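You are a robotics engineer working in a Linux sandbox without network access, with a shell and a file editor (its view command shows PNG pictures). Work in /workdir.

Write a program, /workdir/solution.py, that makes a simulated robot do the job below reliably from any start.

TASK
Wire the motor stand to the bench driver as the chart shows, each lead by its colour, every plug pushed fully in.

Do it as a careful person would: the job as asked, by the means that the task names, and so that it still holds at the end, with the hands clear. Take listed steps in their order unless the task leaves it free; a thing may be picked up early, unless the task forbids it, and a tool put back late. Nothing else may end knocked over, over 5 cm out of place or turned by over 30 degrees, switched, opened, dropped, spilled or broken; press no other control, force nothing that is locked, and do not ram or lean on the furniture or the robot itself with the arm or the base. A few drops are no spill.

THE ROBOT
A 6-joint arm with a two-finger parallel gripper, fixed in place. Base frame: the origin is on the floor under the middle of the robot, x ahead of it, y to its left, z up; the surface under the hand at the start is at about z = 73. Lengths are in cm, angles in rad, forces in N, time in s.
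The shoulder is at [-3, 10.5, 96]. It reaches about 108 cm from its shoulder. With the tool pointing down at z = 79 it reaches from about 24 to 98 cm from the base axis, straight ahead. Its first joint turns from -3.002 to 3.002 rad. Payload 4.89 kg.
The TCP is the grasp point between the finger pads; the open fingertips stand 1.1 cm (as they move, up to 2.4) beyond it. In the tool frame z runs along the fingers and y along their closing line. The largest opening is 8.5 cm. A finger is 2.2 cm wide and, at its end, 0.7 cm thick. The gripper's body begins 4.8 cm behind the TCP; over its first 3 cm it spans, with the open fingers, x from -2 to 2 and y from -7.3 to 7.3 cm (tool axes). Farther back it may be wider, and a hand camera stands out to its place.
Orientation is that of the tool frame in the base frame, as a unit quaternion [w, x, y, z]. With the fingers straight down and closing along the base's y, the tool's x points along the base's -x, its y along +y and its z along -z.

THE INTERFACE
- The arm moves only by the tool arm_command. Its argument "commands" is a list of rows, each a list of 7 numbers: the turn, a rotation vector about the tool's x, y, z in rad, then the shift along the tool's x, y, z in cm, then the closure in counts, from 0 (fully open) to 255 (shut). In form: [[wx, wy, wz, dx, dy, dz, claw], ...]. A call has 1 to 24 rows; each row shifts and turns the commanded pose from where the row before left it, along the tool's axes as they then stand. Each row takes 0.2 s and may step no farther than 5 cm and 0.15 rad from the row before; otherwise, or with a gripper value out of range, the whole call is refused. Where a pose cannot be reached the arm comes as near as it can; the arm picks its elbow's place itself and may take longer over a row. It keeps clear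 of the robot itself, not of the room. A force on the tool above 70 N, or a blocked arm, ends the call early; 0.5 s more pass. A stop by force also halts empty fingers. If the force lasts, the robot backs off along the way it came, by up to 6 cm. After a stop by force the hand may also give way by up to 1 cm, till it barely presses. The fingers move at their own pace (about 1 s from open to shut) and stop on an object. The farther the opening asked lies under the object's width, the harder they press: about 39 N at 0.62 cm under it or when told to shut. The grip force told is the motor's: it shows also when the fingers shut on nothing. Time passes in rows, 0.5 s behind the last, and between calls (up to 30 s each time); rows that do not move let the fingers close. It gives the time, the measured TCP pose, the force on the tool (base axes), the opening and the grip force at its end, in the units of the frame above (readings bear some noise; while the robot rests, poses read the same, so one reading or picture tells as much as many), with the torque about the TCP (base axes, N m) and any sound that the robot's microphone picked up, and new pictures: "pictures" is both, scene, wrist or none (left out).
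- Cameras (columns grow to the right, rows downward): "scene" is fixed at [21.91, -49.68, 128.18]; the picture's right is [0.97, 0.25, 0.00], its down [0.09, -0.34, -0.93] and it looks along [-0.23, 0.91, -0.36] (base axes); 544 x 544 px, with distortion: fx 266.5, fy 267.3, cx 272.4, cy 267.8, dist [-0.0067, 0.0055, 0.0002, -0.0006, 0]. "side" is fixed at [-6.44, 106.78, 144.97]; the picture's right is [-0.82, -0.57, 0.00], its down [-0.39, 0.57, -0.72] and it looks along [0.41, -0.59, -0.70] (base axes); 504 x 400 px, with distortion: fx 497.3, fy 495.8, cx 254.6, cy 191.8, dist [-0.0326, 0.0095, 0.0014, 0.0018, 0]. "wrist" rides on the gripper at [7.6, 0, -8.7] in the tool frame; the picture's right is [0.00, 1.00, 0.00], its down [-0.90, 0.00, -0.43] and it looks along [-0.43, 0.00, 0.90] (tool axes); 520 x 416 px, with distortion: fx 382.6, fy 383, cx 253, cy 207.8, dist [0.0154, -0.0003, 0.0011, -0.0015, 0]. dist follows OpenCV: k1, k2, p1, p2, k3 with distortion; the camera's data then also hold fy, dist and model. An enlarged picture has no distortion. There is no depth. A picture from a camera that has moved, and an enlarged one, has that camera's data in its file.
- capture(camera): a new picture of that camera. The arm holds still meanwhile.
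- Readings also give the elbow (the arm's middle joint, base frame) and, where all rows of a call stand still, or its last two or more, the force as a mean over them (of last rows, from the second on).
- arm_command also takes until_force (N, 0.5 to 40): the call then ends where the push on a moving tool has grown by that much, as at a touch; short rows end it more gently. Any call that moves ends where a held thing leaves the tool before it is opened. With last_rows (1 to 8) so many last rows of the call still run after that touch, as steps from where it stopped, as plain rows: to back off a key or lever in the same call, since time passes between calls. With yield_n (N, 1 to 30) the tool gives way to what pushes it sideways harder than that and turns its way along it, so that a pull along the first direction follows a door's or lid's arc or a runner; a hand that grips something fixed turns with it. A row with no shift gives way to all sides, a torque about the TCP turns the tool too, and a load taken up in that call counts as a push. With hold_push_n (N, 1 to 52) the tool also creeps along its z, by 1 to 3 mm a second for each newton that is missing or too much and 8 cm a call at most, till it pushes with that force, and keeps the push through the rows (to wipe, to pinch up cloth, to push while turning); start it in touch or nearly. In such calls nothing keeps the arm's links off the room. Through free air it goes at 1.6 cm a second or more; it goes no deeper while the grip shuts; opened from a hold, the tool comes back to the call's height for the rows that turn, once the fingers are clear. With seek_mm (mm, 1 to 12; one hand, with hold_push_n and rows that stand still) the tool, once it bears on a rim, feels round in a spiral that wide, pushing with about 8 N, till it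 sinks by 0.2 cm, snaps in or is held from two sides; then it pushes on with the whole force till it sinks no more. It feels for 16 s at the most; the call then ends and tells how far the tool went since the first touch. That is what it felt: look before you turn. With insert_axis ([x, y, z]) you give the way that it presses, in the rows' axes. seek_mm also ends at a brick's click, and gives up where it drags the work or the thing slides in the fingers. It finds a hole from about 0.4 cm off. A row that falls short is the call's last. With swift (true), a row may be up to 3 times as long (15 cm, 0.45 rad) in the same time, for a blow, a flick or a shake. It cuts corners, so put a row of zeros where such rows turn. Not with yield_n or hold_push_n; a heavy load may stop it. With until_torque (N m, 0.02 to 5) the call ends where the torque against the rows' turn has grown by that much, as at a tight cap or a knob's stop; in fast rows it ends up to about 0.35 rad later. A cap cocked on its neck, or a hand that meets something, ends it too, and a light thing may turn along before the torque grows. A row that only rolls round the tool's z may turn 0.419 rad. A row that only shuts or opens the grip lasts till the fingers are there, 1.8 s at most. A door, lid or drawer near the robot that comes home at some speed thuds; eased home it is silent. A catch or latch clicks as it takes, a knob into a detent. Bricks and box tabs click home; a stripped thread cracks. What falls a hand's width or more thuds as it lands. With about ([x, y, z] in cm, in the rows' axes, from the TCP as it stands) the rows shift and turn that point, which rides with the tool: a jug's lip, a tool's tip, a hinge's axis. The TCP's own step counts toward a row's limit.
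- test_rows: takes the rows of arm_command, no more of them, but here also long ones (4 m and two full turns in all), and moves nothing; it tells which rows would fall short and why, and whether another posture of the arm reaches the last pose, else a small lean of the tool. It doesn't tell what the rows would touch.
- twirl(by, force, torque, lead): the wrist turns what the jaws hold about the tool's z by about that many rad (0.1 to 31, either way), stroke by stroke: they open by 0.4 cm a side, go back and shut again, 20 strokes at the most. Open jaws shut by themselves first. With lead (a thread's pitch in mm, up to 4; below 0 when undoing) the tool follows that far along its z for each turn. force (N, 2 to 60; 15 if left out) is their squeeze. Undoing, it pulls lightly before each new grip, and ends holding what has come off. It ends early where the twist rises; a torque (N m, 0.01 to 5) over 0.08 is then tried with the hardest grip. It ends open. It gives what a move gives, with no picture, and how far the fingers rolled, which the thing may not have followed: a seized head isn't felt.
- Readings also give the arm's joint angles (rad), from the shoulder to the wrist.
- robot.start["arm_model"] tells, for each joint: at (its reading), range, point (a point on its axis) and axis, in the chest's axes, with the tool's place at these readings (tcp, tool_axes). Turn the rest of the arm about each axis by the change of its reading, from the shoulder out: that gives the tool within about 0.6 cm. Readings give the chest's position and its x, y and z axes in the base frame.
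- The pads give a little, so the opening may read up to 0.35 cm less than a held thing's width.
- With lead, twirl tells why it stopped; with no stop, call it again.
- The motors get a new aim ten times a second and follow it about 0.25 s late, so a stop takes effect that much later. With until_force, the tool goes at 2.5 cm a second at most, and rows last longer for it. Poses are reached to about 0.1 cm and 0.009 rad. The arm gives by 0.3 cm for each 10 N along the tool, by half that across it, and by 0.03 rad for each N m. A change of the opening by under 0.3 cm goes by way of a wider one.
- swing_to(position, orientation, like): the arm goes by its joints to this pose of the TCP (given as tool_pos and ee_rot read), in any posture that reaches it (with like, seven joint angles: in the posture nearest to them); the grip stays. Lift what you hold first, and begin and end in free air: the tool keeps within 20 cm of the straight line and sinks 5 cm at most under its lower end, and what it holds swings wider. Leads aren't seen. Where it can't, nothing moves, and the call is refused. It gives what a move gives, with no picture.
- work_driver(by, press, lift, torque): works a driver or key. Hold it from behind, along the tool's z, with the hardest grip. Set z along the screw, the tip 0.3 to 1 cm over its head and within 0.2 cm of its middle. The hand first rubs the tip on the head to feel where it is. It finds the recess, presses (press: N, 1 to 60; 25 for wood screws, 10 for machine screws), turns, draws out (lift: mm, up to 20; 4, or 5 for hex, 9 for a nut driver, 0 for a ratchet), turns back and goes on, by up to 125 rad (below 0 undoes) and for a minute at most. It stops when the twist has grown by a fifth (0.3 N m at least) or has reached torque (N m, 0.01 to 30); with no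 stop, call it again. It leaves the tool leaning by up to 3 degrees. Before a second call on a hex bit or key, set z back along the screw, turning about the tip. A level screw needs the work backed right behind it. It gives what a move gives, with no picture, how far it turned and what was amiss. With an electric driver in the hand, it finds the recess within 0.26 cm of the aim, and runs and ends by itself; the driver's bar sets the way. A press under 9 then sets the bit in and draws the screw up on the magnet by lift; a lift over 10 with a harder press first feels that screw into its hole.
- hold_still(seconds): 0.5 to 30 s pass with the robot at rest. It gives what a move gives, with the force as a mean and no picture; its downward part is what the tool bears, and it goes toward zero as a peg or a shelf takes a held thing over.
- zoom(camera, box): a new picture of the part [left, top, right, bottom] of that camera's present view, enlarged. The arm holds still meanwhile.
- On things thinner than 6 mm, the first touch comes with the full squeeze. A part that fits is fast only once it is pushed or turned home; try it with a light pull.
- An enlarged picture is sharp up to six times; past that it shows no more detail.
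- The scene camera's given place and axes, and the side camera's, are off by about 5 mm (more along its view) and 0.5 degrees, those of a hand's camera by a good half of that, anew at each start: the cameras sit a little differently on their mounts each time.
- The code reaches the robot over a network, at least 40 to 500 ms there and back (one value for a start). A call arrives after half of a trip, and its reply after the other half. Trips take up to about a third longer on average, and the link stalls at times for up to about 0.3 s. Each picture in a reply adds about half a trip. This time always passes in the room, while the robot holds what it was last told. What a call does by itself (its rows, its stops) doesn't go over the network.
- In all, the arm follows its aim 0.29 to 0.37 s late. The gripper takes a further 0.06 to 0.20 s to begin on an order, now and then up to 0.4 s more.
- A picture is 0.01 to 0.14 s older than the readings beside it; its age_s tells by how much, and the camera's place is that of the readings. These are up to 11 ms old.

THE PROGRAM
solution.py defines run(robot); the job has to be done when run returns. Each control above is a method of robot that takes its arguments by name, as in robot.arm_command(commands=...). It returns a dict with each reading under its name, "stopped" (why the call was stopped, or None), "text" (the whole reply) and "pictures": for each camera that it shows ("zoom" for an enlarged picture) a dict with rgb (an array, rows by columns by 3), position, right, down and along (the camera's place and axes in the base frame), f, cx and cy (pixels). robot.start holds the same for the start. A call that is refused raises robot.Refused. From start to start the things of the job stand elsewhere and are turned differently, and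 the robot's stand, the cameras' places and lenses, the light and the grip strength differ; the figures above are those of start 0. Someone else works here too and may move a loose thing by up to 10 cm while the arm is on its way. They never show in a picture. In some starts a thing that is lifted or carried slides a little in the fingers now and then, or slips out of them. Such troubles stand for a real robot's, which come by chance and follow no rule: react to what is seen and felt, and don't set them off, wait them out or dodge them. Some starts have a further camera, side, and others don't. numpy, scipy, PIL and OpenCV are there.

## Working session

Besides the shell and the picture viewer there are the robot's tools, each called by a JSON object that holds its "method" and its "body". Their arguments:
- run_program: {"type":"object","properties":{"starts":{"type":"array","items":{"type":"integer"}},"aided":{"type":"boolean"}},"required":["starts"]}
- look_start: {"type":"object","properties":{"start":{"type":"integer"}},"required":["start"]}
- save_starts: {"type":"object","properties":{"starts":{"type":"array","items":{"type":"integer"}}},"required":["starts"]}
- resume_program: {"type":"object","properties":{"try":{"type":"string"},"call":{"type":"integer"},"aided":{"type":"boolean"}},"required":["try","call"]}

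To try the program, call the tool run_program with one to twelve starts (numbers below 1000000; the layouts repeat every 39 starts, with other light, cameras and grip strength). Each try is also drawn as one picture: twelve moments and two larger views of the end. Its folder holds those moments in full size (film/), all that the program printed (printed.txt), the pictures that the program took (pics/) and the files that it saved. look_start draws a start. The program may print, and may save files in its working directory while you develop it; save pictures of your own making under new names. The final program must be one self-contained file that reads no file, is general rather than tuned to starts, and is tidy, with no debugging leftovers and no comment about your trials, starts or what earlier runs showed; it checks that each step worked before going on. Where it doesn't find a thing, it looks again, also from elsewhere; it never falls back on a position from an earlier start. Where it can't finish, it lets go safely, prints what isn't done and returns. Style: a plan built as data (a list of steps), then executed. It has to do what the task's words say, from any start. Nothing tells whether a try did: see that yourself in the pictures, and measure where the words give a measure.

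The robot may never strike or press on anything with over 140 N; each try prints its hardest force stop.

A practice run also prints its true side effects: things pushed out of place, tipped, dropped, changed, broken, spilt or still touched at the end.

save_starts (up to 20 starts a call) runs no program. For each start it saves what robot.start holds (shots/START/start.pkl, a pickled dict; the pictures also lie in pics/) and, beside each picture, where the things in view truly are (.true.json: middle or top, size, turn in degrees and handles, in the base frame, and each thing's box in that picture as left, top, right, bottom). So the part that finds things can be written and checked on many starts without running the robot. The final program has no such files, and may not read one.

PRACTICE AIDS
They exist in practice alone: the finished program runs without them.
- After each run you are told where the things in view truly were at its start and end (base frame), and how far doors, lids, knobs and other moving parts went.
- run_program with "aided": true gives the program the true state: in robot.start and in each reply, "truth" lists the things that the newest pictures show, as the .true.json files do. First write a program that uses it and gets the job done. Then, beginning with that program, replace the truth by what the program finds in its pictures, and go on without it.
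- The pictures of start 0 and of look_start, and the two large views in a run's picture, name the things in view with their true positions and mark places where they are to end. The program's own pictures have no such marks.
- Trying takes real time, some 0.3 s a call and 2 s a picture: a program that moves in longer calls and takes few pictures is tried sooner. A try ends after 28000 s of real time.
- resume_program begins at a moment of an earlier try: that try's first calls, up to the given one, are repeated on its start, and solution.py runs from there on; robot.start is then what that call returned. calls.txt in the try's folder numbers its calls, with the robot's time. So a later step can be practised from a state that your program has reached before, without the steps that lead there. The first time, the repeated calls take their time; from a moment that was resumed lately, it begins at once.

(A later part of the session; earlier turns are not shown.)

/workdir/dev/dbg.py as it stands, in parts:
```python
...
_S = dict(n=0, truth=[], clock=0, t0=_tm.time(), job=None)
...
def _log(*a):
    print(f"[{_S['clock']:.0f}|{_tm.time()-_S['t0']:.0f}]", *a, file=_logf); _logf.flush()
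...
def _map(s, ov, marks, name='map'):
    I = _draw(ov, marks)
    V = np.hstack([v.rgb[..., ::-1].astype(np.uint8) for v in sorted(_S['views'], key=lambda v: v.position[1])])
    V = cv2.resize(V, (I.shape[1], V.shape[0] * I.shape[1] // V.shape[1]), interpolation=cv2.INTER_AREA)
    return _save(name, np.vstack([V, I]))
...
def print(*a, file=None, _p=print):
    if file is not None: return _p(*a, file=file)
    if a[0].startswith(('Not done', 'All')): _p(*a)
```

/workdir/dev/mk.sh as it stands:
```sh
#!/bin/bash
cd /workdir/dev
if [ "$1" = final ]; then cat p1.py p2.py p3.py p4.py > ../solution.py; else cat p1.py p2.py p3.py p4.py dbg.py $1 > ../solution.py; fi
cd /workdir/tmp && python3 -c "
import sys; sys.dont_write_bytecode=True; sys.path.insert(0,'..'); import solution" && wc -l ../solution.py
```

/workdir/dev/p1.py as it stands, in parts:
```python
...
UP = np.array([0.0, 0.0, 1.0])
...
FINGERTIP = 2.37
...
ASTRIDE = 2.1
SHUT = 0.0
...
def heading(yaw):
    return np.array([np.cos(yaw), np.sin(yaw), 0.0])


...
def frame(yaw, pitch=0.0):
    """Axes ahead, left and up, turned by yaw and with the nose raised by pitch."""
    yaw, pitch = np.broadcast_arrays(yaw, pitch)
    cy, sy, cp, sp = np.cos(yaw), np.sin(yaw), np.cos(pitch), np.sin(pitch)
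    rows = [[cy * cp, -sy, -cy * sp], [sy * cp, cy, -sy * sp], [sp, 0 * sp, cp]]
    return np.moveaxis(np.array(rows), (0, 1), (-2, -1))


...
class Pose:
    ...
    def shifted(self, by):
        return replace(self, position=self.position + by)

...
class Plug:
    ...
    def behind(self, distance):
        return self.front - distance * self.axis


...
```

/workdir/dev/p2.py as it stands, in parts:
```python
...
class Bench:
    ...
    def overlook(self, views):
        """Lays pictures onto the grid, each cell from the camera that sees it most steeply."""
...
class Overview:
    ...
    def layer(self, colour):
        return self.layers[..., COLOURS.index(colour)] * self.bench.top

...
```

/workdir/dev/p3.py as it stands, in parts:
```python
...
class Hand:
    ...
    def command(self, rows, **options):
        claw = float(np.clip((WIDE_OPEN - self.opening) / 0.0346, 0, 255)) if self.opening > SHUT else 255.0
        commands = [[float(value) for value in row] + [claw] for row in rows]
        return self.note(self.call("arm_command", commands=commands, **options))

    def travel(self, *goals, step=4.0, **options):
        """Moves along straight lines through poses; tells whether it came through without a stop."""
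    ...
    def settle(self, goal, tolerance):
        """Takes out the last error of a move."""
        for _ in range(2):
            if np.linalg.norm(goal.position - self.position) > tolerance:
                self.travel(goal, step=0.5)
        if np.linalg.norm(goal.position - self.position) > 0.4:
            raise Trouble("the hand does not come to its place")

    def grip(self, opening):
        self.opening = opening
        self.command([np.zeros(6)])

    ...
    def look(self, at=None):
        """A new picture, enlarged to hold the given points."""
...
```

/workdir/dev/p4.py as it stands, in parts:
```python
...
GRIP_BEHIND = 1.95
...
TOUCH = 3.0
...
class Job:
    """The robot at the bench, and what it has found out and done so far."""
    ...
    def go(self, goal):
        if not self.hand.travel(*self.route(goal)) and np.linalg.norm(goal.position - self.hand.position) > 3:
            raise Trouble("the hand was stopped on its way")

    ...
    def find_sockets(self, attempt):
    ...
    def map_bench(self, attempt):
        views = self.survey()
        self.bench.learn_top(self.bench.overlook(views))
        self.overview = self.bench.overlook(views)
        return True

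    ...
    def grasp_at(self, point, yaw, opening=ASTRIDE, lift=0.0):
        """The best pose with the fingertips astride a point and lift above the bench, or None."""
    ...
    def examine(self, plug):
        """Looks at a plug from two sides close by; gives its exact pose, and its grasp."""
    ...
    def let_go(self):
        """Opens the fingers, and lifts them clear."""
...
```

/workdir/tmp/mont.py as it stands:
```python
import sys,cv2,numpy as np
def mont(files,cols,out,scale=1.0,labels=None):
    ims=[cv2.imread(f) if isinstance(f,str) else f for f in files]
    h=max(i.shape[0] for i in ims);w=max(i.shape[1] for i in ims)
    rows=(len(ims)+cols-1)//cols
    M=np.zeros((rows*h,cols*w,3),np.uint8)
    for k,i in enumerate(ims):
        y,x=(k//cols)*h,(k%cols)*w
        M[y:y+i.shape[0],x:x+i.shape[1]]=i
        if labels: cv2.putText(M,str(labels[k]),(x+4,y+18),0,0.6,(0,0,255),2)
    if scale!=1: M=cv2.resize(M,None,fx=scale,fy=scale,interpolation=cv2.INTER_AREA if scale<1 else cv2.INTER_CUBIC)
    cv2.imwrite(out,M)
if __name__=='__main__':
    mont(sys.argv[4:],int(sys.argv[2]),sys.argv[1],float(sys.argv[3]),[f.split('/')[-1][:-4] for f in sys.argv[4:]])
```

View /workdir/tmp/m1.png

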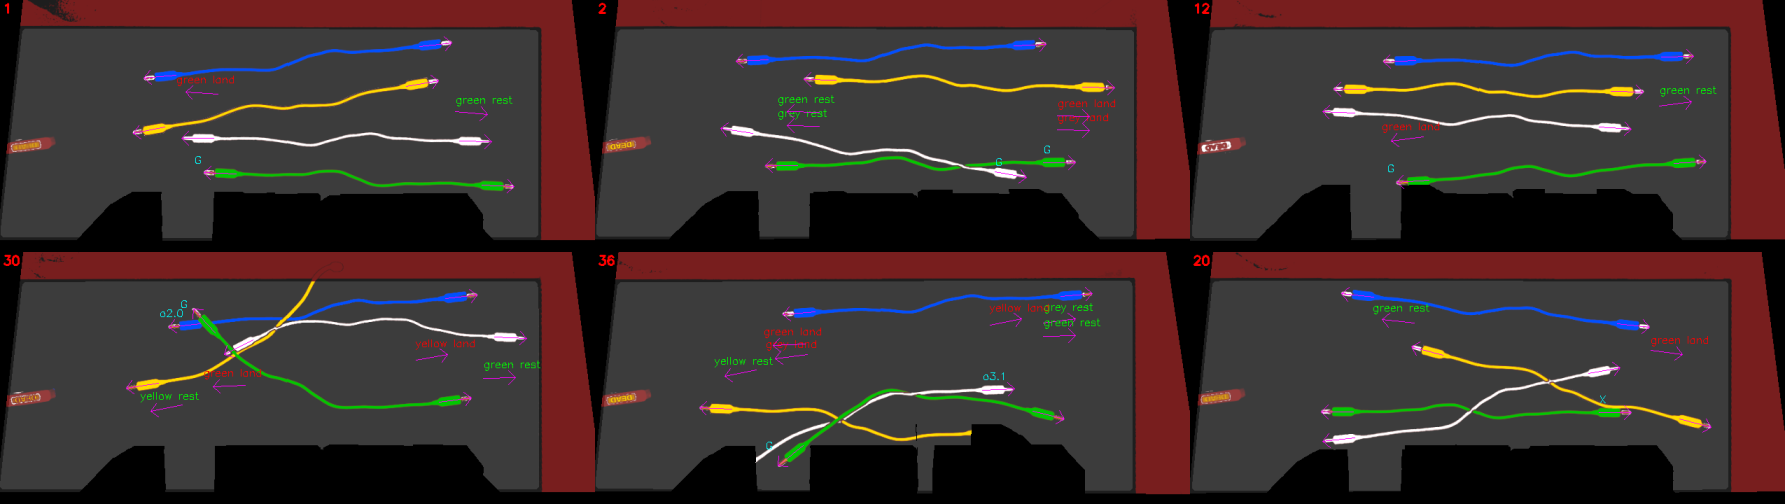

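{"method": "run_program", "body": {"starts": [1,2,5,6,7,22,30,33,36], "aided": true}}

```text
start 1: the program ran to its end; ended at 1273 s after 523 calls; force stops 0; side effects: none; picture: runs/016_start1/film.png
truly, at the start (base frame, cm): green lead middle [42.1, 60.5, 73.3]; green plug middle [43.0, 80.3, 73.6], turned -155.0 degrees; green plug middle [41.2, 40.7, 73.6], turned -137.0 degrees; grey lead middle [36.4, 57.3, 73.3]; grey plug middle [36.6, 77.0, 73.6], turned -28.0 degrees; grey plug middle [36.3, 37.6, 73.6], turned -118.0 degrees; yellow lead middle [31.7, 50.0, 73.3]; yellow plug middle [28.3, 69.5, 73.6], turned -80.0 degrees; yellow plug middle [35.1, 30.5, 73.6], turned -116.0 degrees; blue lead middle [25.1, 51.8, 73.3]; blue plug middle [22.7, 71.4, 73.6], turned -12.0 degrees; blue plug middle [27.5, 32.1, 73.6], turned -121.0 degrees; dead battery middle [37.1, 14.0, 74.4], turned -82.0 degrees
truly, at the end (base frame, cm): green lead middle [33.8, 57.5, 75.2]; green plug middle [43.8, 63.5, 77.0], turned -90.0 degrees; green plug middle [43.9, 49.3, 77.0], turned -90.0 degrees; grey lead middle [33.6, 51.6, 74.2]; grey plug middle [43.8, 60.0, 77.0], turned 100.0 degrees; grey plug middle [42.6, 39.3, 73.6], turned 72.0 degrees; yellow lead middle [35.1, 58.1, 76.0]; yellow plug middle [43.9, 70.5, 77.0], turned 77.0 degrees; yellow plug middle [43.7, 45.8, 77.0], turned -123.0 degrees; blue lead middle [34.9, 54.6, 76.1]; blue plug middle [43.6, 67.0, 77.0], turned -86.0 degrees; blue plug middle [43.9, 42.3, 77.0], turned 118.0 degrees; wiring chart middle [64.5, 56.5, 86.3], turned -90.0 degrees
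truly, parts that move: brown spares box right back ear turns from 90 (shut) to 0 (open) degrees: 0 at the start, 0 to 0 on the way, 0 at the end; brown spares box right lid wing turns from 90 (shut) to 0 (open) degrees: 0 at the start, 0 to 0 on the way, 0 at the end; brown spares box right side turns from 90 (shut) to 0 (open) degrees: 0 at the start, 0 to 0 on the way, 0 at the end; brown spares box right front ear turns from 90 (shut) to 0 (open) degrees: -0 at the start, -0 to -0 on the way, -0 at the end
Not done: wire driver ANGLE to stand ANGLE with the grey lead
Not done: check that every plug is fully in
Not done: the grey plug is not in stand ANGLE

start 2: the program ran to its end; ended at 662 s after 249 calls; force stops 0; side effects: none; picture: runs/016_start2/film.png
truly, at the start (base frame, cm): green lead middle [45.0, 50.7, 73.3]; green plug middle [44.6, 70.5, 73.6], turned -159.0 degrees; green plug middle [45.3, 30.9, 73.6], turned -136.0 degrees; grey lead middle [43.2, 44.1, 73.3]; grey plug middle [46.3, 63.5, 73.6], turned 84.0 degrees; grey plug middle [40.2, 24.6, 73.6], turned -40.0 degrees; yellow lead middle [33.4, 56.2, 73.3]; yellow plug middle [33.9, 76.0, 73.6], turned -92.0 degrees; yellow plug middle [32.9, 36.4, 73.6], turned -127.0 degrees; blue lead middle [29.0, 46.5, 73.3]; blue plug middle [27.9, 66.3, 73.6], turned -16.0 degrees; blue plug middle [30.2, 26.7, 73.6], turned -124.0 degrees; dead battery middle [42.1, 9.0, 74.4], turned -82.0 degrees; white dome middle [47.1, -6.0, 83.6], turned -90.0 degrees; ball robot middle [47.1, -6.0, 79.0], turned -90.0 degrees
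truly, at the end (base frame, cm): green lead middle [38.6, 50.8, 74.8]; green plug middle [48.9, 58.5, 77.0], turned -91.0 degrees; green plug middle [48.9, 44.3, 77.0], turned -85.0 degrees; grey lead middle [38.1, 52.4, 75.1]; grey plug middle [48.8, 55.0, 77.0], turned -122.0 degrees; grey plug middle [48.8, 47.8, 77.0], turned 86.0 degrees; yellow lead middle [40.2, 52.8, 75.6]; yellow plug middle [48.8, 65.5, 77.0], turned 73.0 degrees; yellow plug middle [48.9, 40.8, 77.0], turned -104.0 degrees; blue lead middle [40.1, 49.8, 76.0]; blue plug middle [48.8, 62.0, 77.0], turned 81.0 degrees; blue plug middle [48.9, 37.3, 77.0], turned 170.0 degrees; wiring chart middle [69.5, 51.5, 86.3], turned -90.0 degrees
truly, parts that move: brown spares box right back ear turns from 90 (shut) to 0 (open) degrees: 0 at the start, 0 to 0 on the way, 0 at the end; brown spares box right lid wing turns from 90 (shut) to 0 (open) degrees: 0 at the start, 0 to 0 on the way, 0 at the end; brown spares box right side turns from 90 (shut) to 0 (open) degrees: 0 at the start, 0 to 0 on the way, 0 at the end; brown spares box right front ear turns from 90 (shut) to 0 (open) degrees: -0 at the start, -0 to -0 on the way, -0 at the end
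All plugs are in.

start 5: the program ran to its end; ended at 678 s after 235 calls; force stops 0; side effects: none; picture: runs/016_start5/film.png
truly, at the start (base frame, cm): green lead middle [42.0, 54.7, 73.3]; green plug middle [41.6, 74.5, 73.6], turned -152.0 degrees; green plug middle [42.3, 34.9, 73.6], turned -133.0 degrees; grey lead middle [39.1, 61.7, 73.3]; grey plug middle [38.3, 81.4, 73.6], turned -26.0 degrees; grey plug middle [39.8, 42.1, 73.6], turned -115.0 degrees; yellow lead middle [30.8, 50.4, 73.3]; yellow plug middle [32.1, 70.2, 73.6], turned -94.0 degrees; yellow plug middle [29.5, 30.7, 73.6], turned -129.0 degrees; blue lead middle [23.6, 54.3, 73.3]; blue plug middle [24.2, 74.1, 73.6], turned -21.0 degrees; blue plug middle [23.0, 34.5, 73.6], turned -129.0 degrees
truly, at the end (base frame, cm): green lead middle [33.5, 56.1, 74.9]; green plug middle [43.9, 63.5, 77.0], turned -153.0 degrees; green plug middle [43.9, 49.3, 77.0], turned 88.0 degrees; grey lead middle [33.1, 57.1, 75.1]; grey plug middle [43.7, 60.0, 77.0], turned -114.0 degrees; grey plug middle [43.8, 52.8, 77.0], turned -86.0 degrees; yellow lead middle [35.5, 57.9, 75.0]; yellow plug middle [43.8, 70.5, 77.0], turned 14.0 degrees; yellow plug middle [43.9, 45.8, 77.0], turned -165.0 degrees; blue lead middle [35.1, 54.7, 76.1]; blue plug middle [43.8, 67.0, 77.0], turned 26.0 degrees; blue plug middle [43.9, 42.3, 77.0], turned -87.0 degrees; wiring chart middle [64.4, 56.5, 86.3], turned -90.0 degrees
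truly, parts that move: brown spares box right back ear turns from 90 (shut) to 0 (open) degrees: 0 at the start, 0 to 0 on the way, 0 at the end; brown spares box right lid wing turns from 90 (shut) to 0 (open) degrees: 0 at the start, 0 to 0 on the way, 0 at the end; brown spares box lid turns from 90 (shut) to 0 (open) degrees: -0 at the start, -0 to -0 on the way, -0 at the end; brown spares box back wall turns from 90 (shut) to 0 (open) degrees: -0 at the start, -0 to -0 on the way, -0 at the end; brown spares box lid flap turns from 90 (shut) to 0 (open) degrees: 0 at the start, 0 to 0 on the way, 0 at the end
All plugs are in.

start 6: the program ran to its end; ended at 1924 s after 633 calls; force stops 0; side effects: none; picture: runs/016_start6/film.png
truly, at the start (base frame, cm): green lead middle [43.7, 65.5, 73.3]; green plug middle [42.1, 85.3, 73.6], turned -147.0 degrees; green plug middle [45.3, 45.8, 73.6], turned -101.0 degrees; grey lead middle [33.3, 71.9, 73.5]; grey plug middle [28.5, 90.4, 73.6], turned 1.0 degrees; grey plug middle [44.8, 56.3, 74.0], turned -136.0 degrees; yellow lead middle [36.8, 60.3, 73.3]; yellow plug middle [33.3, 79.8, 73.6], turned -3.0 degrees; yellow plug middle [40.5, 40.9, 73.6], turned -138.0 degrees; blue lead middle [32.3, 71.2, 73.5]; blue plug middle [32.4, 90.9, 73.6], turned -39.0 degrees; blue plug middle [32.0, 51.4, 73.6], turned -165.0 degrees
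truly, at the end (base frame, cm): green lead middle [38.5, 65.8, 75.1]; green plug middle [48.9, 73.5, 77.0], turned 90.0 degrees; green plug middle [48.9, 59.2, 77.0], turned -74.0 degrees; grey lead middle [38.2, 67.5, 75.4]; grey plug middle [48.8, 70.0, 77.0], turned -91.0 degrees; grey plug middle [48.8, 62.7, 77.0], turned -54.0 degrees; yellow lead middle [40.5, 67.9, 75.0]; yellow plug middle [48.9, 80.5, 77.0], turned -85.0 degrees; yellow plug middle [48.9, 55.8, 77.0], turned 83.0 degrees; blue lead middle [40.4, 65.3, 76.4]; blue plug middle [48.6, 77.0, 77.0], turned 91.0 degrees; blue plug middle [48.9, 52.2, 77.0], turned -23.0 degrees; wiring chart middle [69.0, 67.1, 86.3], turned -89.0 degrees
truly, parts that move: brown spares box right back ear turns from 90 (shut) to 0 (open) degrees: 0 at the start, 0 to 0 on the way, 0 at the end; brown spares box right side turns from 90 (shut) to 0 (open) degrees: 0 at the start, 0 to 0 on the way, 0 at the end; brown spares box right front ear turns from 90 (shut) to 0 (open) degrees: -0 at the start, -0 to -0 on the way, -0 at the end; brown spares box right lid wing turns from 90 (shut) to 0 (open) degrees: 0 at the start, 0 to 0 on the way, 0 at the end
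Not done: check that every plug is fully in

start 7: the program ran to its end; ended at 1250 s after 460 calls; force stops 0; side effects: none; picture: runs/016_start7/film.png
truly, at the start (base frame, cm): green lead middle [38.4, 46.0, 73.4]; green plug middle [39.2, 65.7, 73.6], turned 147.0 degrees; green plug middle [37.6, 26.3, 73.6], turned 4.0 degrees; grey lead middle [38.4, 55.2, 73.3]; grey plug middle [35.4, 74.6, 73.6], turned 22.0 degrees; grey plug middle [41.0, 35.8, 73.6], turned 168.0 degrees; yellow lead middle [36.0, 39.0, 73.3]; yellow plug middle [36.0, 58.9, 73.6], turned -149.0 degrees; yellow plug middle [36.5, 19.2, 73.6], turned -107.0 degrees; blue lead middle [28.9, 39.5, 73.3]; blue plug middle [27.4, 59.2, 73.6], turned -15.0 degrees; blue plug middle [30.4, 19.8, 73.6], turned -123.0 degrees
truly, at the end (base frame, cm): green lead middle [34.2, 50.3, 76.5]; green plug middle [43.9, 44.3, 77.0], turned 100.0 degrees; green plug middle [43.9, 58.5, 77.0], turned 45.0 degrees; grey lead middle [33.0, 49.6, 75.5]; grey plug middle [43.8, 55.0, 77.0], turned 90.0 degrees; grey plug middle [43.5, 47.7, 77.0], turned 89.0 degrees; yellow lead middle [35.2, 53.0, 75.9]; yellow plug middle [43.9, 65.5, 77.0], turned 90.0 degrees; yellow plug middle [43.9, 40.7, 77.0], turned 90.0 degrees; blue lead middle [35.3, 50.2, 75.7]; blue plug middle [43.9, 62.0, 77.0], turned 58.0 degrees; blue plug middle [43.9, 37.3, 77.0], turned -106.0 degrees; wiring chart middle [64.5, 51.5, 86.3], turned -90.0 degrees
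truly, parts that move: brown spares box right back ear turns from 90 (shut) to 0 (open) degrees: 0 at the start, 0 to 0 on the way, 0 at the end; brown spares box right lid wing turns from 90 (shut) to 0 (open) degrees: 0 at the start, 0 to 0 on the way, 0 at the end; brown spares box right side turns from 90 (shut) to 0 (open) degrees: 0 at the start, 0 to 0 on the way, 0 at the end
Not done: check that every plug is fully in

start 22: the program ran to its end; ended at 826 s after 272 calls; force stops 0; side effects: none; picture: runs/016_start22/film.png
truly, at the start (base frame, cm): green lead middle [50.3, 42.5, 73.3]; green plug middle [50.0, 62.3, 73.6], turned -63.0 degrees; green plug middle [49.7, 22.6, 73.6], turned -8.0 degrees; grey lead middle [44.7, 45.0, 73.3]; grey plug middle [46.3, 64.6, 73.6], turned -97.0 degrees; grey plug middle [43.1, 25.3, 73.6], turned -117.0 degrees; yellow lead middle [48.9, 34.2, 73.3]; yellow plug middle [46.4, 53.8, 73.6], turned -95.0 degrees; yellow plug middle [52.4, 14.6, 73.6], turned -125.0 degrees; blue lead middle [32.9, 40.5, 73.3]; blue plug middle [32.5, 60.3, 73.6], turned -18.0 degrees; blue plug middle [33.3, 20.7, 73.6], turned -126.0 degrees
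truly, at the end (base frame, cm): green lead middle [43.6, 46.5, 75.5]; green plug middle [53.9, 53.5, 77.0], turned -90.0 degrees; green plug middle [53.9, 39.3, 77.0], turned -90.0 degrees; grey lead middle [43.1, 47.2, 75.1]; grey plug middle [53.8, 50.0, 77.0], turned -113.0 degrees; grey plug middle [53.8, 42.7, 77.0], turned -50.0 degrees; yellow lead middle [46.6, 47.0, 75.6]; yellow plug middle [53.9, 60.5, 77.0], turned -90.0 degrees; yellow plug middle [53.9, 35.7, 77.0], turned -92.0 degrees; blue lead middle [45.1, 44.8, 76.3]; blue plug middle [53.9, 57.0, 77.0], turned 77.0 degrees; blue plug middle [53.9, 32.2, 77.0], turned 175.0 degrees; wiring chart middle [74.5, 46.5, 86.3], turned -90.0 degrees
truly, parts that move: brown spares box right back ear turns from 90 (shut) to 0 (open) degrees: 0 at the start, 0 to 0 on the way, 0 at the end; brown spares box right lid wing turns from 90 (shut) to 0 (open) degrees: 0 at the start, 0 to 0 on the way, 0 at the end; brown spares box right side turns from 90 (shut) to 0 (open) degrees: 0 at the start, 0 to 0 on the way, 0 at the end; brown spares box right front ear turns from 90 (shut) to 0 (open) degrees: -0 at the start, -0 to -0 on the way, -0 at the end
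All plugs are in.

start 30: the program ran to its end; ended at 1293 s after 522 calls; force stops 0; side effects: none; picture: runs/016_start30/film.png
truly, at the start (base frame, cm): green lead middle [40.9, 60.0, 73.4]; green plug middle [42.7, 79.2, 73.6], turned -167.0 degrees; green plug middle [31.4, 43.4, 74.5], turned -69.0 degrees; grey lead middle [32.1, 67.5, 73.4]; grey plug middle [33.8, 87.0, 73.6], turned -10.0 degrees; grey plug middle [35.1, 48.5, 73.6], turned 117.0 degrees; yellow lead middle [32.2, 51.7, 72.9]; yellow plug middle [21.8, 61.3, 65.1], turned 151.0 degrees; yellow plug middle [40.6, 34.7, 73.6], turned -60.0 degrees; blue lead middle [29.8, 60.4, 73.3]; blue plug middle [27.9, 80.1, 73.6], turned -23.0 degrees; blue plug middle [32.0, 40.7, 73.6], turned -105.0 degrees
truly, at the end (base frame, cm): green lead middle [38.6, 61.7, 75.0]; green plug middle [48.9, 68.5, 77.0], turned 90.0 degrees; green plug middle [48.9, 54.3, 77.0], turned 57.0 degrees; grey lead middle [38.2, 61.9, 75.0]; grey plug middle [48.8, 65.0, 77.0], turned -169.0 degrees; grey plug middle [48.8, 57.7, 77.0], turned 36.0 degrees; yellow lead middle [45.1, 56.2, 73.5]; yellow plug middle [34.1, 68.1, 73.6], turned 87.0 degrees; yellow plug middle [41.4, 39.0, 73.6], turned 131.0 degrees; blue lead middle [40.1, 59.7, 76.1]; blue plug middle [48.9, 72.0, 77.0], turned -36.0 degrees; blue plug middle [48.9, 47.3, 77.0], turned -27.0 degrees; wiring chart middle [69.5, 61.5, 86.3], turned -90.0 degrees
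truly, parts that move: brown spares box right back ear turns from 90 (shut) to 0 (open) degrees: 0 at the start, 0 to 0 on the way, 0 at the end; brown spares box right side turns from 90 (shut) to 0 (open) degrees: 0 at the start, 0 to 0 on the way, 0 at the end; brown spares box right lid wing turns from 90 (shut) to 0 (open) degrees: 0 at the start, 0 to 0 on the way, 0 at the end; brown spares box right front ear turns from 90 (shut) to 0 (open) degrees: -0 at the start, -0 to -0 on the way, -0 at the end
Not done: wire driver U to stand B with the yellow lead
Not done: the yellow plug is not in driver U
Not done: the yellow plug is not in stand B

start 33: the program ran to its end; ended at 947 s after 299 calls; force stops 0; side effects: none; picture: runs/016_start33/film.png
truly, at the start (base frame, cm): green lead middle [50.2, 55.6, 73.3]; green plug middle [50.8, 75.4, 73.6], turned 175.0 degrees; green plug middle [49.7, 35.8, 73.6], turned -172.0 degrees; grey lead middle [53.2, 42.3, 73.3]; grey plug middle [54.0, 62.0, 73.6], turned -40.0 degrees; grey plug middle [53.6, 22.6, 73.6], turned -49.0 degrees; yellow lead middle [40.6, 41.7, 73.3]; yellow plug middle [41.6, 61.4, 73.6], turned -93.0 degrees; yellow plug middle [39.5, 21.9, 73.6], turned -129.0 degrees; blue lead middle [38.0, 47.8, 73.3]; blue plug middle [37.5, 67.6, 73.6], turned -17.0 degrees; blue plug middle [38.5, 28.1, 73.6], turned -126.0 degrees
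truly, at the end (base frame, cm): green lead middle [43.3, 50.9, 75.5]; green plug middle [53.9, 58.5, 77.0], turned 90.0 degrees; green plug middle [53.9, 44.2, 77.0], turned 90.0 degrees; grey lead middle [43.5, 52.2, 74.8]; grey plug middle [53.8, 55.0, 77.0], turned 160.0 degrees; grey plug middle [53.8, 47.7, 77.0], turned -23.0 degrees; yellow lead middle [45.2, 52.9, 75.7]; yellow plug middle [53.9, 65.5, 77.0], turned -99.0 degrees; yellow plug middle [53.9, 40.8, 77.0], turned 75.0 degrees; blue lead middle [45.3, 50.2, 75.7]; blue plug middle [53.9, 62.0, 77.0], turned -89.0 degrees; blue plug middle [53.9, 37.3, 77.0], turned 117.0 degrees; wiring chart middle [74.4, 51.9, 86.3], turned -90.0 degrees
truly, parts that move: brown spares box right back ear turns from 90 (shut) to 0 (open) degrees: 0 at the start, 0 to 0 on the way, 0 at the end; brown spares box right lid wing turns from 90 (shut) to 0 (open) degrees: 0 at the start, 0 to 0 on the way, 0 at the end; brown spares box right side turns from 90 (shut) to 0 (open) degrees: 0 at the start, 0 to 0 on the way, 0 at the end
All plugs are in.

start 36: the program ran to its end; ended at 780 s after 263 calls; force stops 0; side effects: none; picture: runs/016_start36/film.png
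truly, at the start (base frame, cm): green lead middle [48.5, 64.6, 73.5]; green plug middle [49.9, 83.9, 73.6], turned 169.0 degrees; green plug middle [55.6, 47.2, 73.6], turned 129.0 degrees; grey lead middle [49.6, 57.6, 73.5]; grey plug middle [46.2, 76.8, 73.6], turned 174.0 degrees; grey plug middle [57.7, 39.8, 73.6], turned 26.0 degrees; yellow lead middle [51.1, 56.0, 73.3]; yellow plug middle [52.2, 75.5, 73.6], turned -1.0 degrees; yellow plug middle [48.8, 36.5, 73.6], turned -8.0 degrees; blue lead middle [34.0, 68.1, 73.3]; blue plug middle [32.7, 87.9, 73.6], turned -15.0 degrees; blue plug middle [35.2, 48.4, 73.6], turned -124.0 degrees; white dome middle [52.1, 9.0, 83.6], turned -90.0 degrees; dead battery middle [47.1, 24.0, 74.4], turned -82.0 degrees; ball robot middle [52.1, 9.0, 79.0], turned -90.0 degrees; ball robot leaflet middle [74.0, 9.0, 86.3], turned -90.0 degrees
truly, at the end (base frame, cm): green lead middle [43.4, 65.9, 75.4]; green plug middle [53.9, 73.5, 77.0], turned 90.0 degrees; green plug middle [53.9, 59.2, 77.0], turned 90.0 degrees; grey lead middle [43.1, 66.2, 75.3]; grey plug middle [53.8, 70.0, 77.0], turned -90.0 degrees; grey plug middle [53.8, 62.7, 77.0], turned -90.0 degrees; yellow lead middle [45.2, 68.1, 76.3]; yellow plug middle [53.9, 80.5, 77.0], turned -90.0 degrees; yellow plug middle [53.9, 55.8, 77.0], turned -90.0 degrees; blue lead middle [45.1, 64.8, 76.4]; blue plug middle [53.9, 77.0, 77.0], turned -71.0 degrees; blue plug middle [53.9, 52.3, 77.0], turned 12.0 degrees; wiring chart middle [74.5, 66.5, 86.3], turned -90.0 degrees
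truly, parts that move: brown spares box right back ear turns from 90 (shut) to 0 (open) degrees: 0 at the start, 0 to 0 on the way, 0 at the end; brown spares box right lid wing turns from 90 (shut) to 0 (open) degrees: 0 at the start, 0 to 0 on the way, 0 at the end; brown spares box right side turns from 90 (shut) to 0 (open) degrees: 0 at the start, 0 to 0 on the way, 0 at the end; brown spares box right front ear turns from 90 (shut) to 0 (open) degrees: -0 at the start, -0 to -0 on the way, -0 at the end
All plugs are in.
```

```bash
cd /workdir/tmp; cat > ev.py <<'EOF'
import sys,glob,re,itertools
for f in sorted(glob.glob(f'/workdir/runs/{sys.argv[1]}/log.txt')):
    out=[]
    for l in open(f):
        t=l[1:l.find('|')]; b=l[l.find(']')+1:].strip()
        if b.startswith('gap'):
            g=b.split()
            if g[-1]=='None' or float(g[-1])>0.06: out.append(f'gap {g[1][0]}{g[2]} {g[-1]}')
        elif 'snap' in b: out.append('S')
        elif 'pop' in b: out.append(f'{t}POP')
        elif b.startswith(('RELAY','ASIDE','UNPLUG','TROUBLE','PINCH')): out.append(t+' '+re.sub(r'\s+',' ',b).replace('TROUBLE','!').replace('. ',' ').replace('.]',']').replace('[ ','[').replace('the ','')[:62])
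        elif b.startswith('map#') and len(sys.argv)>2: out.append(b)
    s='; '.join(k+(f' x{n}' if (n:=len(list(g)))>1 else '') for k,g in itertools.groupby(out))
    print(f.split('/')[-2],s[:int(sys.argv[2]) if len(sys.argv)>2 else 1300],'\n')
EOF
python3 ev.py '016_*'
```

```text
016_start1 53 RELAY green from [-2 21] landing [-15 -19] rest [-12 17] 1.9s; S; 199 RELAY grey from [0 2] landing [-14 15] rest [-7 -20] 2.0s; 199 UNPLUG driver ANGLE; 199 ! plug sits badly in fingers; 218 RELAY grey from [0 2] landing [-14 15] rest [-7 -20] 1.5s; 218 UNPLUG driver ANGLE; 218 ! plug sits badly in fingers; 239 RELAY grey from [0 2] landing [-14 15] rest [-7 -20] 0.7s; 239 UNPLUG driver ANGLE; 239 ! plug sits badly in fingers; 258 RELAY grey from [0 2] landing [-14 15] rest [-7 -20] 0.7s; 258 UNPLUG driver ANGLE; 258 ! plug sits badly in fingers; 278 RELAY grey from [0 2] landing [-14 15] rest [-7 -20] 0.7s; 278 UNPLUG driver ANGLE; 278 ! plug sits badly in fingers; 298 RELAY grey from [0 2] landing [-14 15] rest [-7 -20] 3.5s; 298 UNPLUG driver ANGLE; 298 ! plug sits badly in fingers; 318 RELAY grey from [0 2] landing [-14 15] rest [-7 -20] 0.9s; 318 UNPLUG driver ANGLE; 318 ! plug sits badly in fingers; 339 RELAY grey from [0 2] landing [-14 15] rest [-7 -20] 2.1s; 339 UNPLUG driver ANGLE; 339 ! plug sits badly in fingers; 377 RELAY green from [-11 19] landing [-7 -14] rest [-8 22] 0.6s; S x3; 664 ASIDE yellow [-13 -17]; gap sB 0.2; 752 ! plug sits badly in fingers; gap dV 0.25; 822 ! plug sits badly in fingers; S; gap sB 0.17; 892 ! plug sits badly in fingers; gap sB 0.19; 

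016_start2 53 RELAY grey from [-9 -28] landing [-9 18] rest [-10 -18] 1.0s; S x8 

016_start22 54 RELAY green from [-4 -24] landing [-15 18] rest [-15 -18] 1.9s; S x2; 292 ASIDE green [-15 -19]; 344 RELAY green from [-15 15] landing [-17 -21] rest [-18 15] 2.2s; S x6 

016_start30 87 RELAY yellow from [-9 -27] landing [-13 11] rest [-6 -24] 0.8s; 178 ASIDE grey [-18 -13]; 226 ASIDE grey [-15 -14]; 270 ASIDE grey [-12 -13]; 319 ASIDE grey [-15 -16]; 369 ASIDE grey [-12 -15]; 420 ASIDE grey [-17 -17]; 469 ASIDE grey [-4 -13]; S x4; 758 ! neither plug of yellow lead can be gripped; 773 ! neither plug of yellow lead can be gripped; 786 ! neither plug of yellow lead can be gripped; 802 ! neither plug of yellow lead can be gripped; 817 ! neither plug of yellow lead can be gripped; 830 ! neither plug of yellow lead can be gripped; 843 ! neither plug of yellow lead can be gripped; 856 ! neither plug of yellow lead can be gripped; 868 ! neither plug of yellow lead can be gripped; S x2; 1009 ! neither plug of yellow lead can be gripped; 1032 ! yellow plug is not free; 1046 ! neither plug of yellow lead can be gripped; 1058 ! neither plug of yellow lead can be gripped; 1069 ! neither plug of yellow lead can be gripped; 1081 ! neither plug of yellow lead can be gripped; 1094 ! neither plug of yellow lead can be gripped; 1106 ! neither plug of yellow lead can be gripped; 1118 ! neither plug of yellow lead can be gripped; 1148 ! neither plug of yellow lead can be gripped; 1159 ! neither plug of yellow lead can be gripped; 1171 ! neither plug of yellow lead can be grippe 

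016_start33 56 RELAY grey from [-1 -30] landing [-9 18] rest [-9 -18] 1.1s; 155 RELAY green from [-4 21] landing [-19 -13] rest [-13 22] 2.4s; S x4; 536 ASIDE yellow [-17 7]; S x2; 725 RELAY blue from [-16 -12] landing [-14 18] rest [-14 -18] 2.2s; S x2 

016_start36 55 RELAY green from [-5 14] landing [-13 -20] rest [-18 16] 1.3s; 148 RELAY yellow from [-6 -31] landing [-18 5] rest [-15 -31] 2.6s; S x8 

016_start5 55 RELAY green from [-2 -22] landing [-10 17] rest [-10 -19] 0.9s; S x8 

016_start6 61 ASIDE grey [-6 -11]; S x4; 440 ASIDE yellow [-16 10]; 501 ASIDE yellow [-12 10]; 561 ASIDE yellow [-17 10]; S x2; 781 RELAY blue from [-18 -8] landing [-18 11] rest [-18 -25] 2.1s; 873 ASIDE blue [-17 8]; 926 ASIDE blue [-15 10]; 977 ASIDE blue [-13 11]; 1029 ASIDE blue [-15 10]; 1080 ASIDE blue [-13 11]; 1131 RELAY blue from [-18 -23] landing [-18 8] rest [-11 -27] 0.8s; 1224 RELAY blue from [-11 -27] landing [-18 10] rest [-11 -25] 0.7s; 1322 ASIDE blue [-14 7]; 1379 ASIDE blue [-13 9]; 1457 ASIDE blue [-12 13]; 1518 ASIDE blue [-14 12]; gap dV 0.25; 1629 ! plug sits badly in fingers; S; gap dV 0.26; 1723 ! plug sits badly in fingers; gap dV 0.27; 1749 ! plug sits badly in fingers; gap dV 0.26; 1776 ! plug sits badly in fingers; gap dV 0.24; 1808 ! plug sits badly in fingers; gap dV 0.25; 1837 ! plug sits badly in fingers; gap dV 0.25; 1864 ! plug sits badly in fingers; gap dV 0.24; 1891 ! plug sits badly in fingers; gap dV 0.26; 1917 ! plug sits badly in fingers 

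016_start7 51 RELAY grey from [-9 20] landing [-18 -18] rest [-12 17] 2.9s; gap sANGLE 0.29; 180 ! plug sits badly in fingers; S; 275 RELAY green from [-6 6] landing [-18 -18] rest [-12 17] 1.9s; 303 ! lead caught; 384 RELAY green from [-6 6] landing [-19 -17] rest [-9 18] 1.0s; 413 ! lead caught; 460 RELAY green from [-9 -4] landing [-12 -14] rest [-13 22] 1.1s; S x2; 673 RELAY yellow from [-8 -33] landing [-12 10] rest [-5 -25] 1.5s; 766 ASIDE yellow [-8 10]; 816 ASIDE yellow [-12 8]; 861 ASIDE yellow [-9 11]; 906 ASIDE yellow [-13 10]; S x4; gap sANGLE 0.35; 1173 ! plug sits badly in fingers; gap sANGLE 0.35; 1183 ! plug sits badly in fingers; gap sANGLE 0.38; 1193 ! plug sits badly in fingers; gap sANGLE 0.35; 1203 ! plug sits badly in fingers; gap sANGLE 0.35; 1214 ! plug sits badly in fingers; gap sANGLE 0.36; 1225 ! plug sits badly in fingers; gap sANGLE 0.36; 1235 ! plug sits badly in fingers; gap sANGLE 0.38; 1245 ! plug sits badly in fingers 
```

```bash
cd /workdir/tmp; grep -E "map#|ASIDE|put at|fit#|seize" ../runs/016_start30/log.txt | sed -n 5,22p | cut -d']' -f2- | cut -c1-150;  python3 - <<'EOF'
import glob
from mont import mont
F=[]
for d,sl in(('016_start30',[1,2,4,8,12]),('016_start6',[5,6,10,11]),('016_start1',[1,2]),('016_start7',[1])):
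    A=sorted(glob.glob(f'../runs/{d}/d*_map.jpg')); F+=[A[k] for k in sl]
mont(F,4,'m1.png',0.55,[f[12:-8] for f in F])
EOF
```

```text
   fit#4 grey moved [ 0.05 -0.01 -0.11] z 0.59 yaw -1.30 pitch 0.00 score 0.54 truth-est [-0.06 -0.09  0.01] tilt 90
 ASIDE grey [-18. -13.]
   seize [ 0.03  0.05 -0.04] z 75.52 lean 0.00 roll 0.00 yaw -1.30 open 2.35 width 1.19
   put at [-15. -13.]
 map#5 grey[-15,23] grey[-14,-15]o2.4 gree[-6,16] gree[-21,-18] yell[-6,-27] yell[-13,11]X blue[-15,-24] blue[-22,17]
   fit#6 grey moved [ 0.03 -0.03 -0.07] z 0.63 yaw -1.09 pitch -0.00 score 0.50 truth-est [-0.08 -0.1  -0.03] tilt 90
 ASIDE grey [-15. -14.]
   seize [-0.09  0.15 -0.05] z 75.51 lean 0.00 roll 0.00 yaw -1.09 open 2.35 width 1.20
   put at [-12. -12.]
 map#7 grey[-15,23] grey[-10,-14]o2.6 gree[-6,16] gree[-21,-18] yell[-6,-27] yell[-13,11]X blue[-11,-22] blue[-22,17]
   fit#8 grey moved [ 0.02 -0.01 -0.1 ] z 0.60 yaw -0.87 pitch 0.00 score 0.53 truth-est [-0.11 -0.13  0.01] tilt 90
 ASIDE grey [-12. -13.]
   seize [ 0.15  0.05 -0.02] z 75.54 lean 0.00 roll 0.00 yaw -0.87 open 2.60 width 1.20
   put at [-16. -15.]
 map#9 grey[-16,23] grey[-15,-17]o2.4 gree[-6,16] gree[-21,-18] yell[-6,-27] yell[-13,11]X blue[-13,-24] blue[-22,16]
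   fit#10 grey moved [ 0.04 -0.03 -0.14] z 0.56 yaw -1.23 pitch 0.01 score 0.53 truth-est [-0.04 -0.08  0.05] tilt 90
 ASIDE grey [-15. -16.]
   seize [-0.01  0.01  0.08] z 75.64 lean 0.00 roll 0.00 yaw -1.23 open 2.35 width 1.21
```

View /workdir/tmp/m1.png

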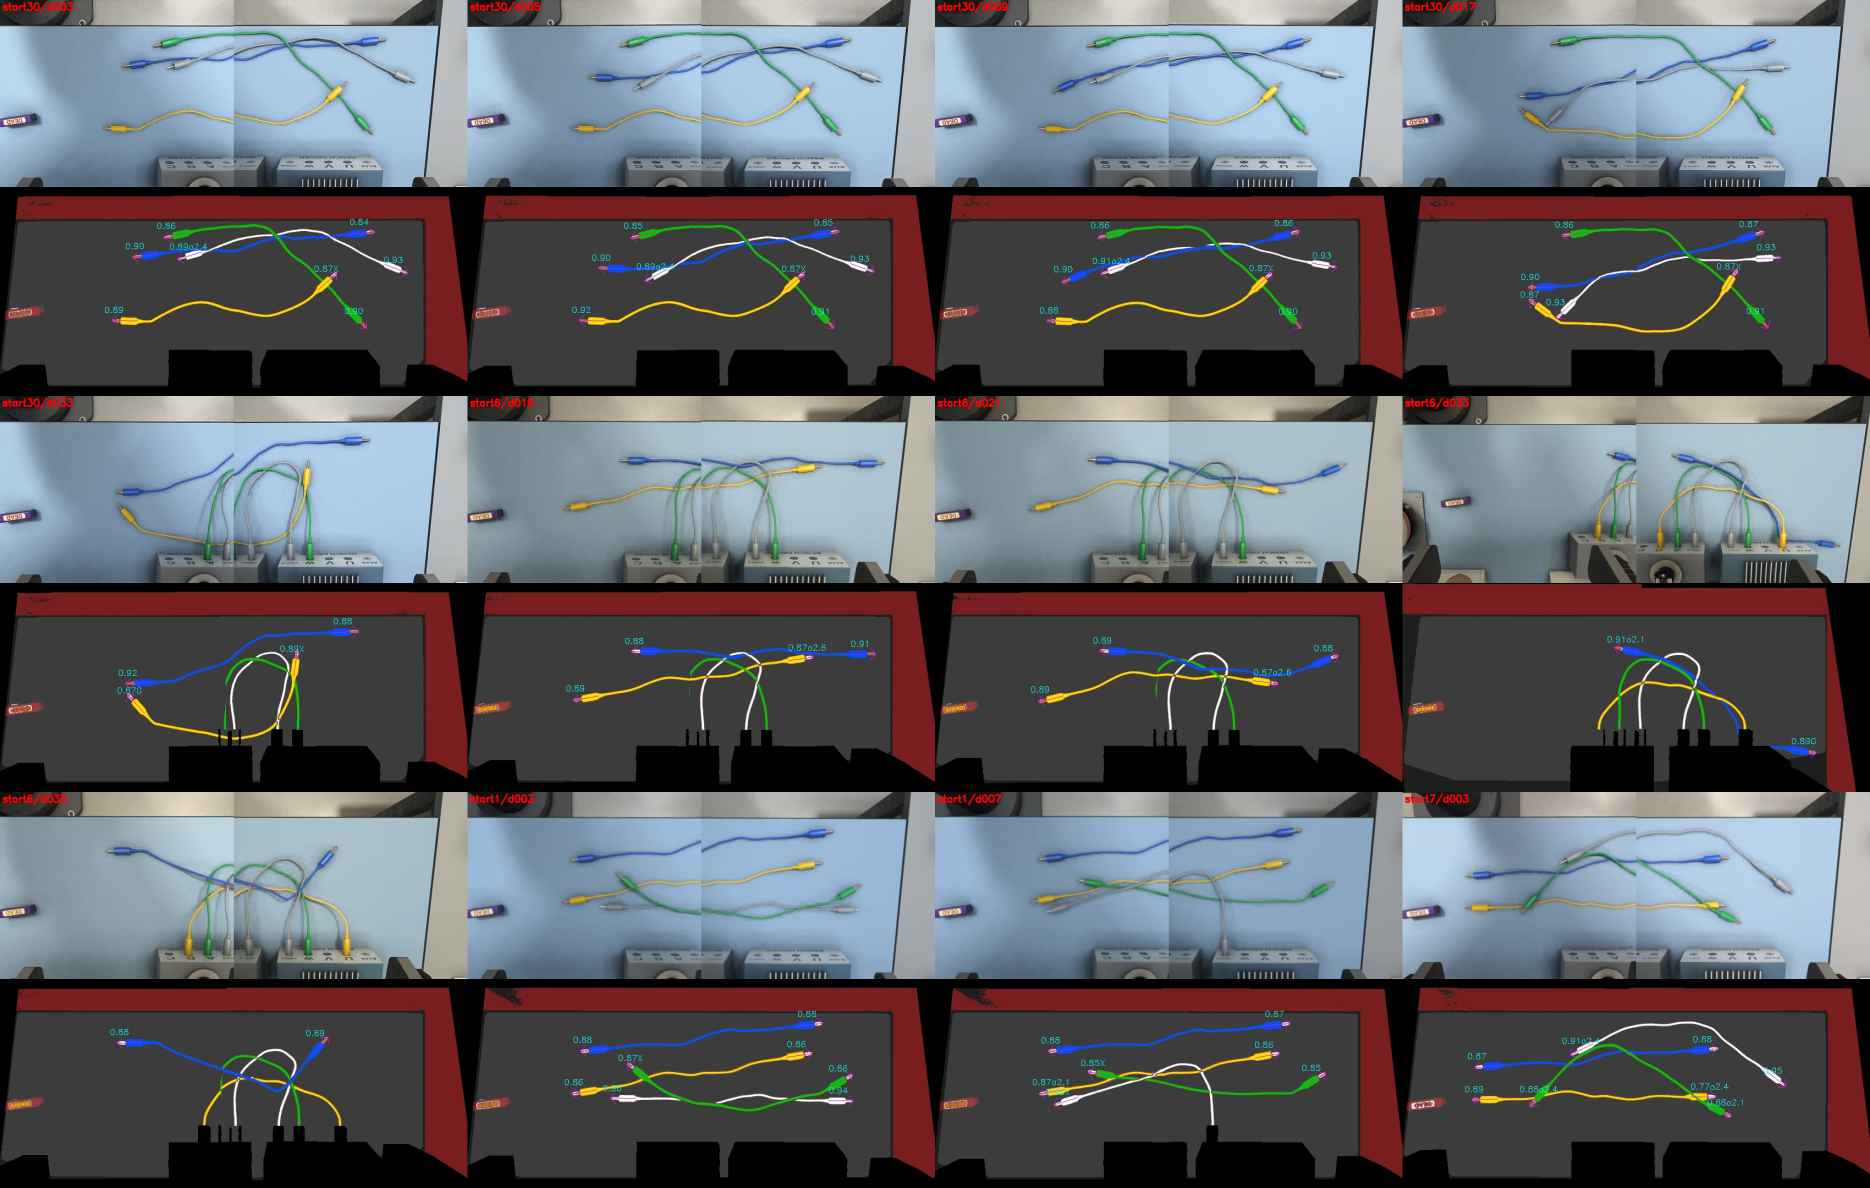

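```bash
cd /workdir/dev; cat > x3.py <<'EOF'

def run(robot):
    job = Job(robot); job.find_sockets(0); job.map_bench(0); b, h = job.bench, job.hand; L = b.local
    mode = {35.0: 'shut', 26.8: 'light', 50.0: 'sweep'}[round(robot.start["tool_pos"][0], 1)]
    ov = job.overview
    own = b.places[(ov.layer('yellow') > 0.7)]
    for left in (-8, 0, 8):
        near = own[np.abs(L(own)[:, 1] - left) < 0.3].mean(axis=0)
        g = job.grasp_at(near + [1.4, 0, 0], np.pi / 2); job.go(g.shifted(2 * UP)); h.travel(g, step=0.16, until_force=TOUCH)
        _log('RES cable touch', round(h.position[2] - g.position[2], 2), h.force); h.travel(g.shifted(3 * UP))
    p = max(ov.plugs('blue')[:2], key=lambda p: p.front[1])
    def truth():
        h.look(); return min((np.array(t['centre']) for t in _S['truth'] if t['name'] == 'blue plug'), key=lambda t: np.linalg.norm(t - h.position))
    for k, lift in enumerate((0.4, 0.5, 0.6, 0.7, 0.8, 0.9)):
        job.overview = ov; p, _ = job.examine(p); pt = p.behind(GRIP_BEHIND); pt[2] = b.z + 0.6
        g = job.grasp_at(pt, p.yaw, lift=lift); t0 = truth()
        h.travel(g.shifted(2 * UP)); h.travel(g, step=0.3); h.settle(g, 0.04); z = h.position[2] - b.z - FINGERTIP
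        side = heading(p.yaw + np.pi / 2) * (1 if k % 2 else -1)
        if mode == 'sweep':
            h.travel(g.shifted(2.0 * side), step=0.4); _log('RES sweep tip %.2f' % z, (truth() - t0) @ frame(p.yaw), h.force)
        else:
            h.grip(SHUT if mode == 'shut' else 1.0); r = h.command([np.zeros(6)] * 2); w = h.width; z2 = h.position[2] - b.z - FINGERTIP
            h.travel(g.shifted(2 * UP), step=0.5); _log('RES', mode, 'tip %.2f %.2f w %.2f %.2f F %.0f' % (z, z2, w, h.width, r['finger_force']), (truth() - t0) @ frame(p.yaw))
            h.travel(g.shifted(0.1 * UP), step=0.5); h.grip(ASTRIDE)
        job.let_go()
        q = b.overlook([h.look()]).plugs('blue'); p = min(q, key=lambda q: np.linalg.norm(q.front - p.front))
EOF
./mk.sh x3.py
```

```text
1479 ../solution.py
```

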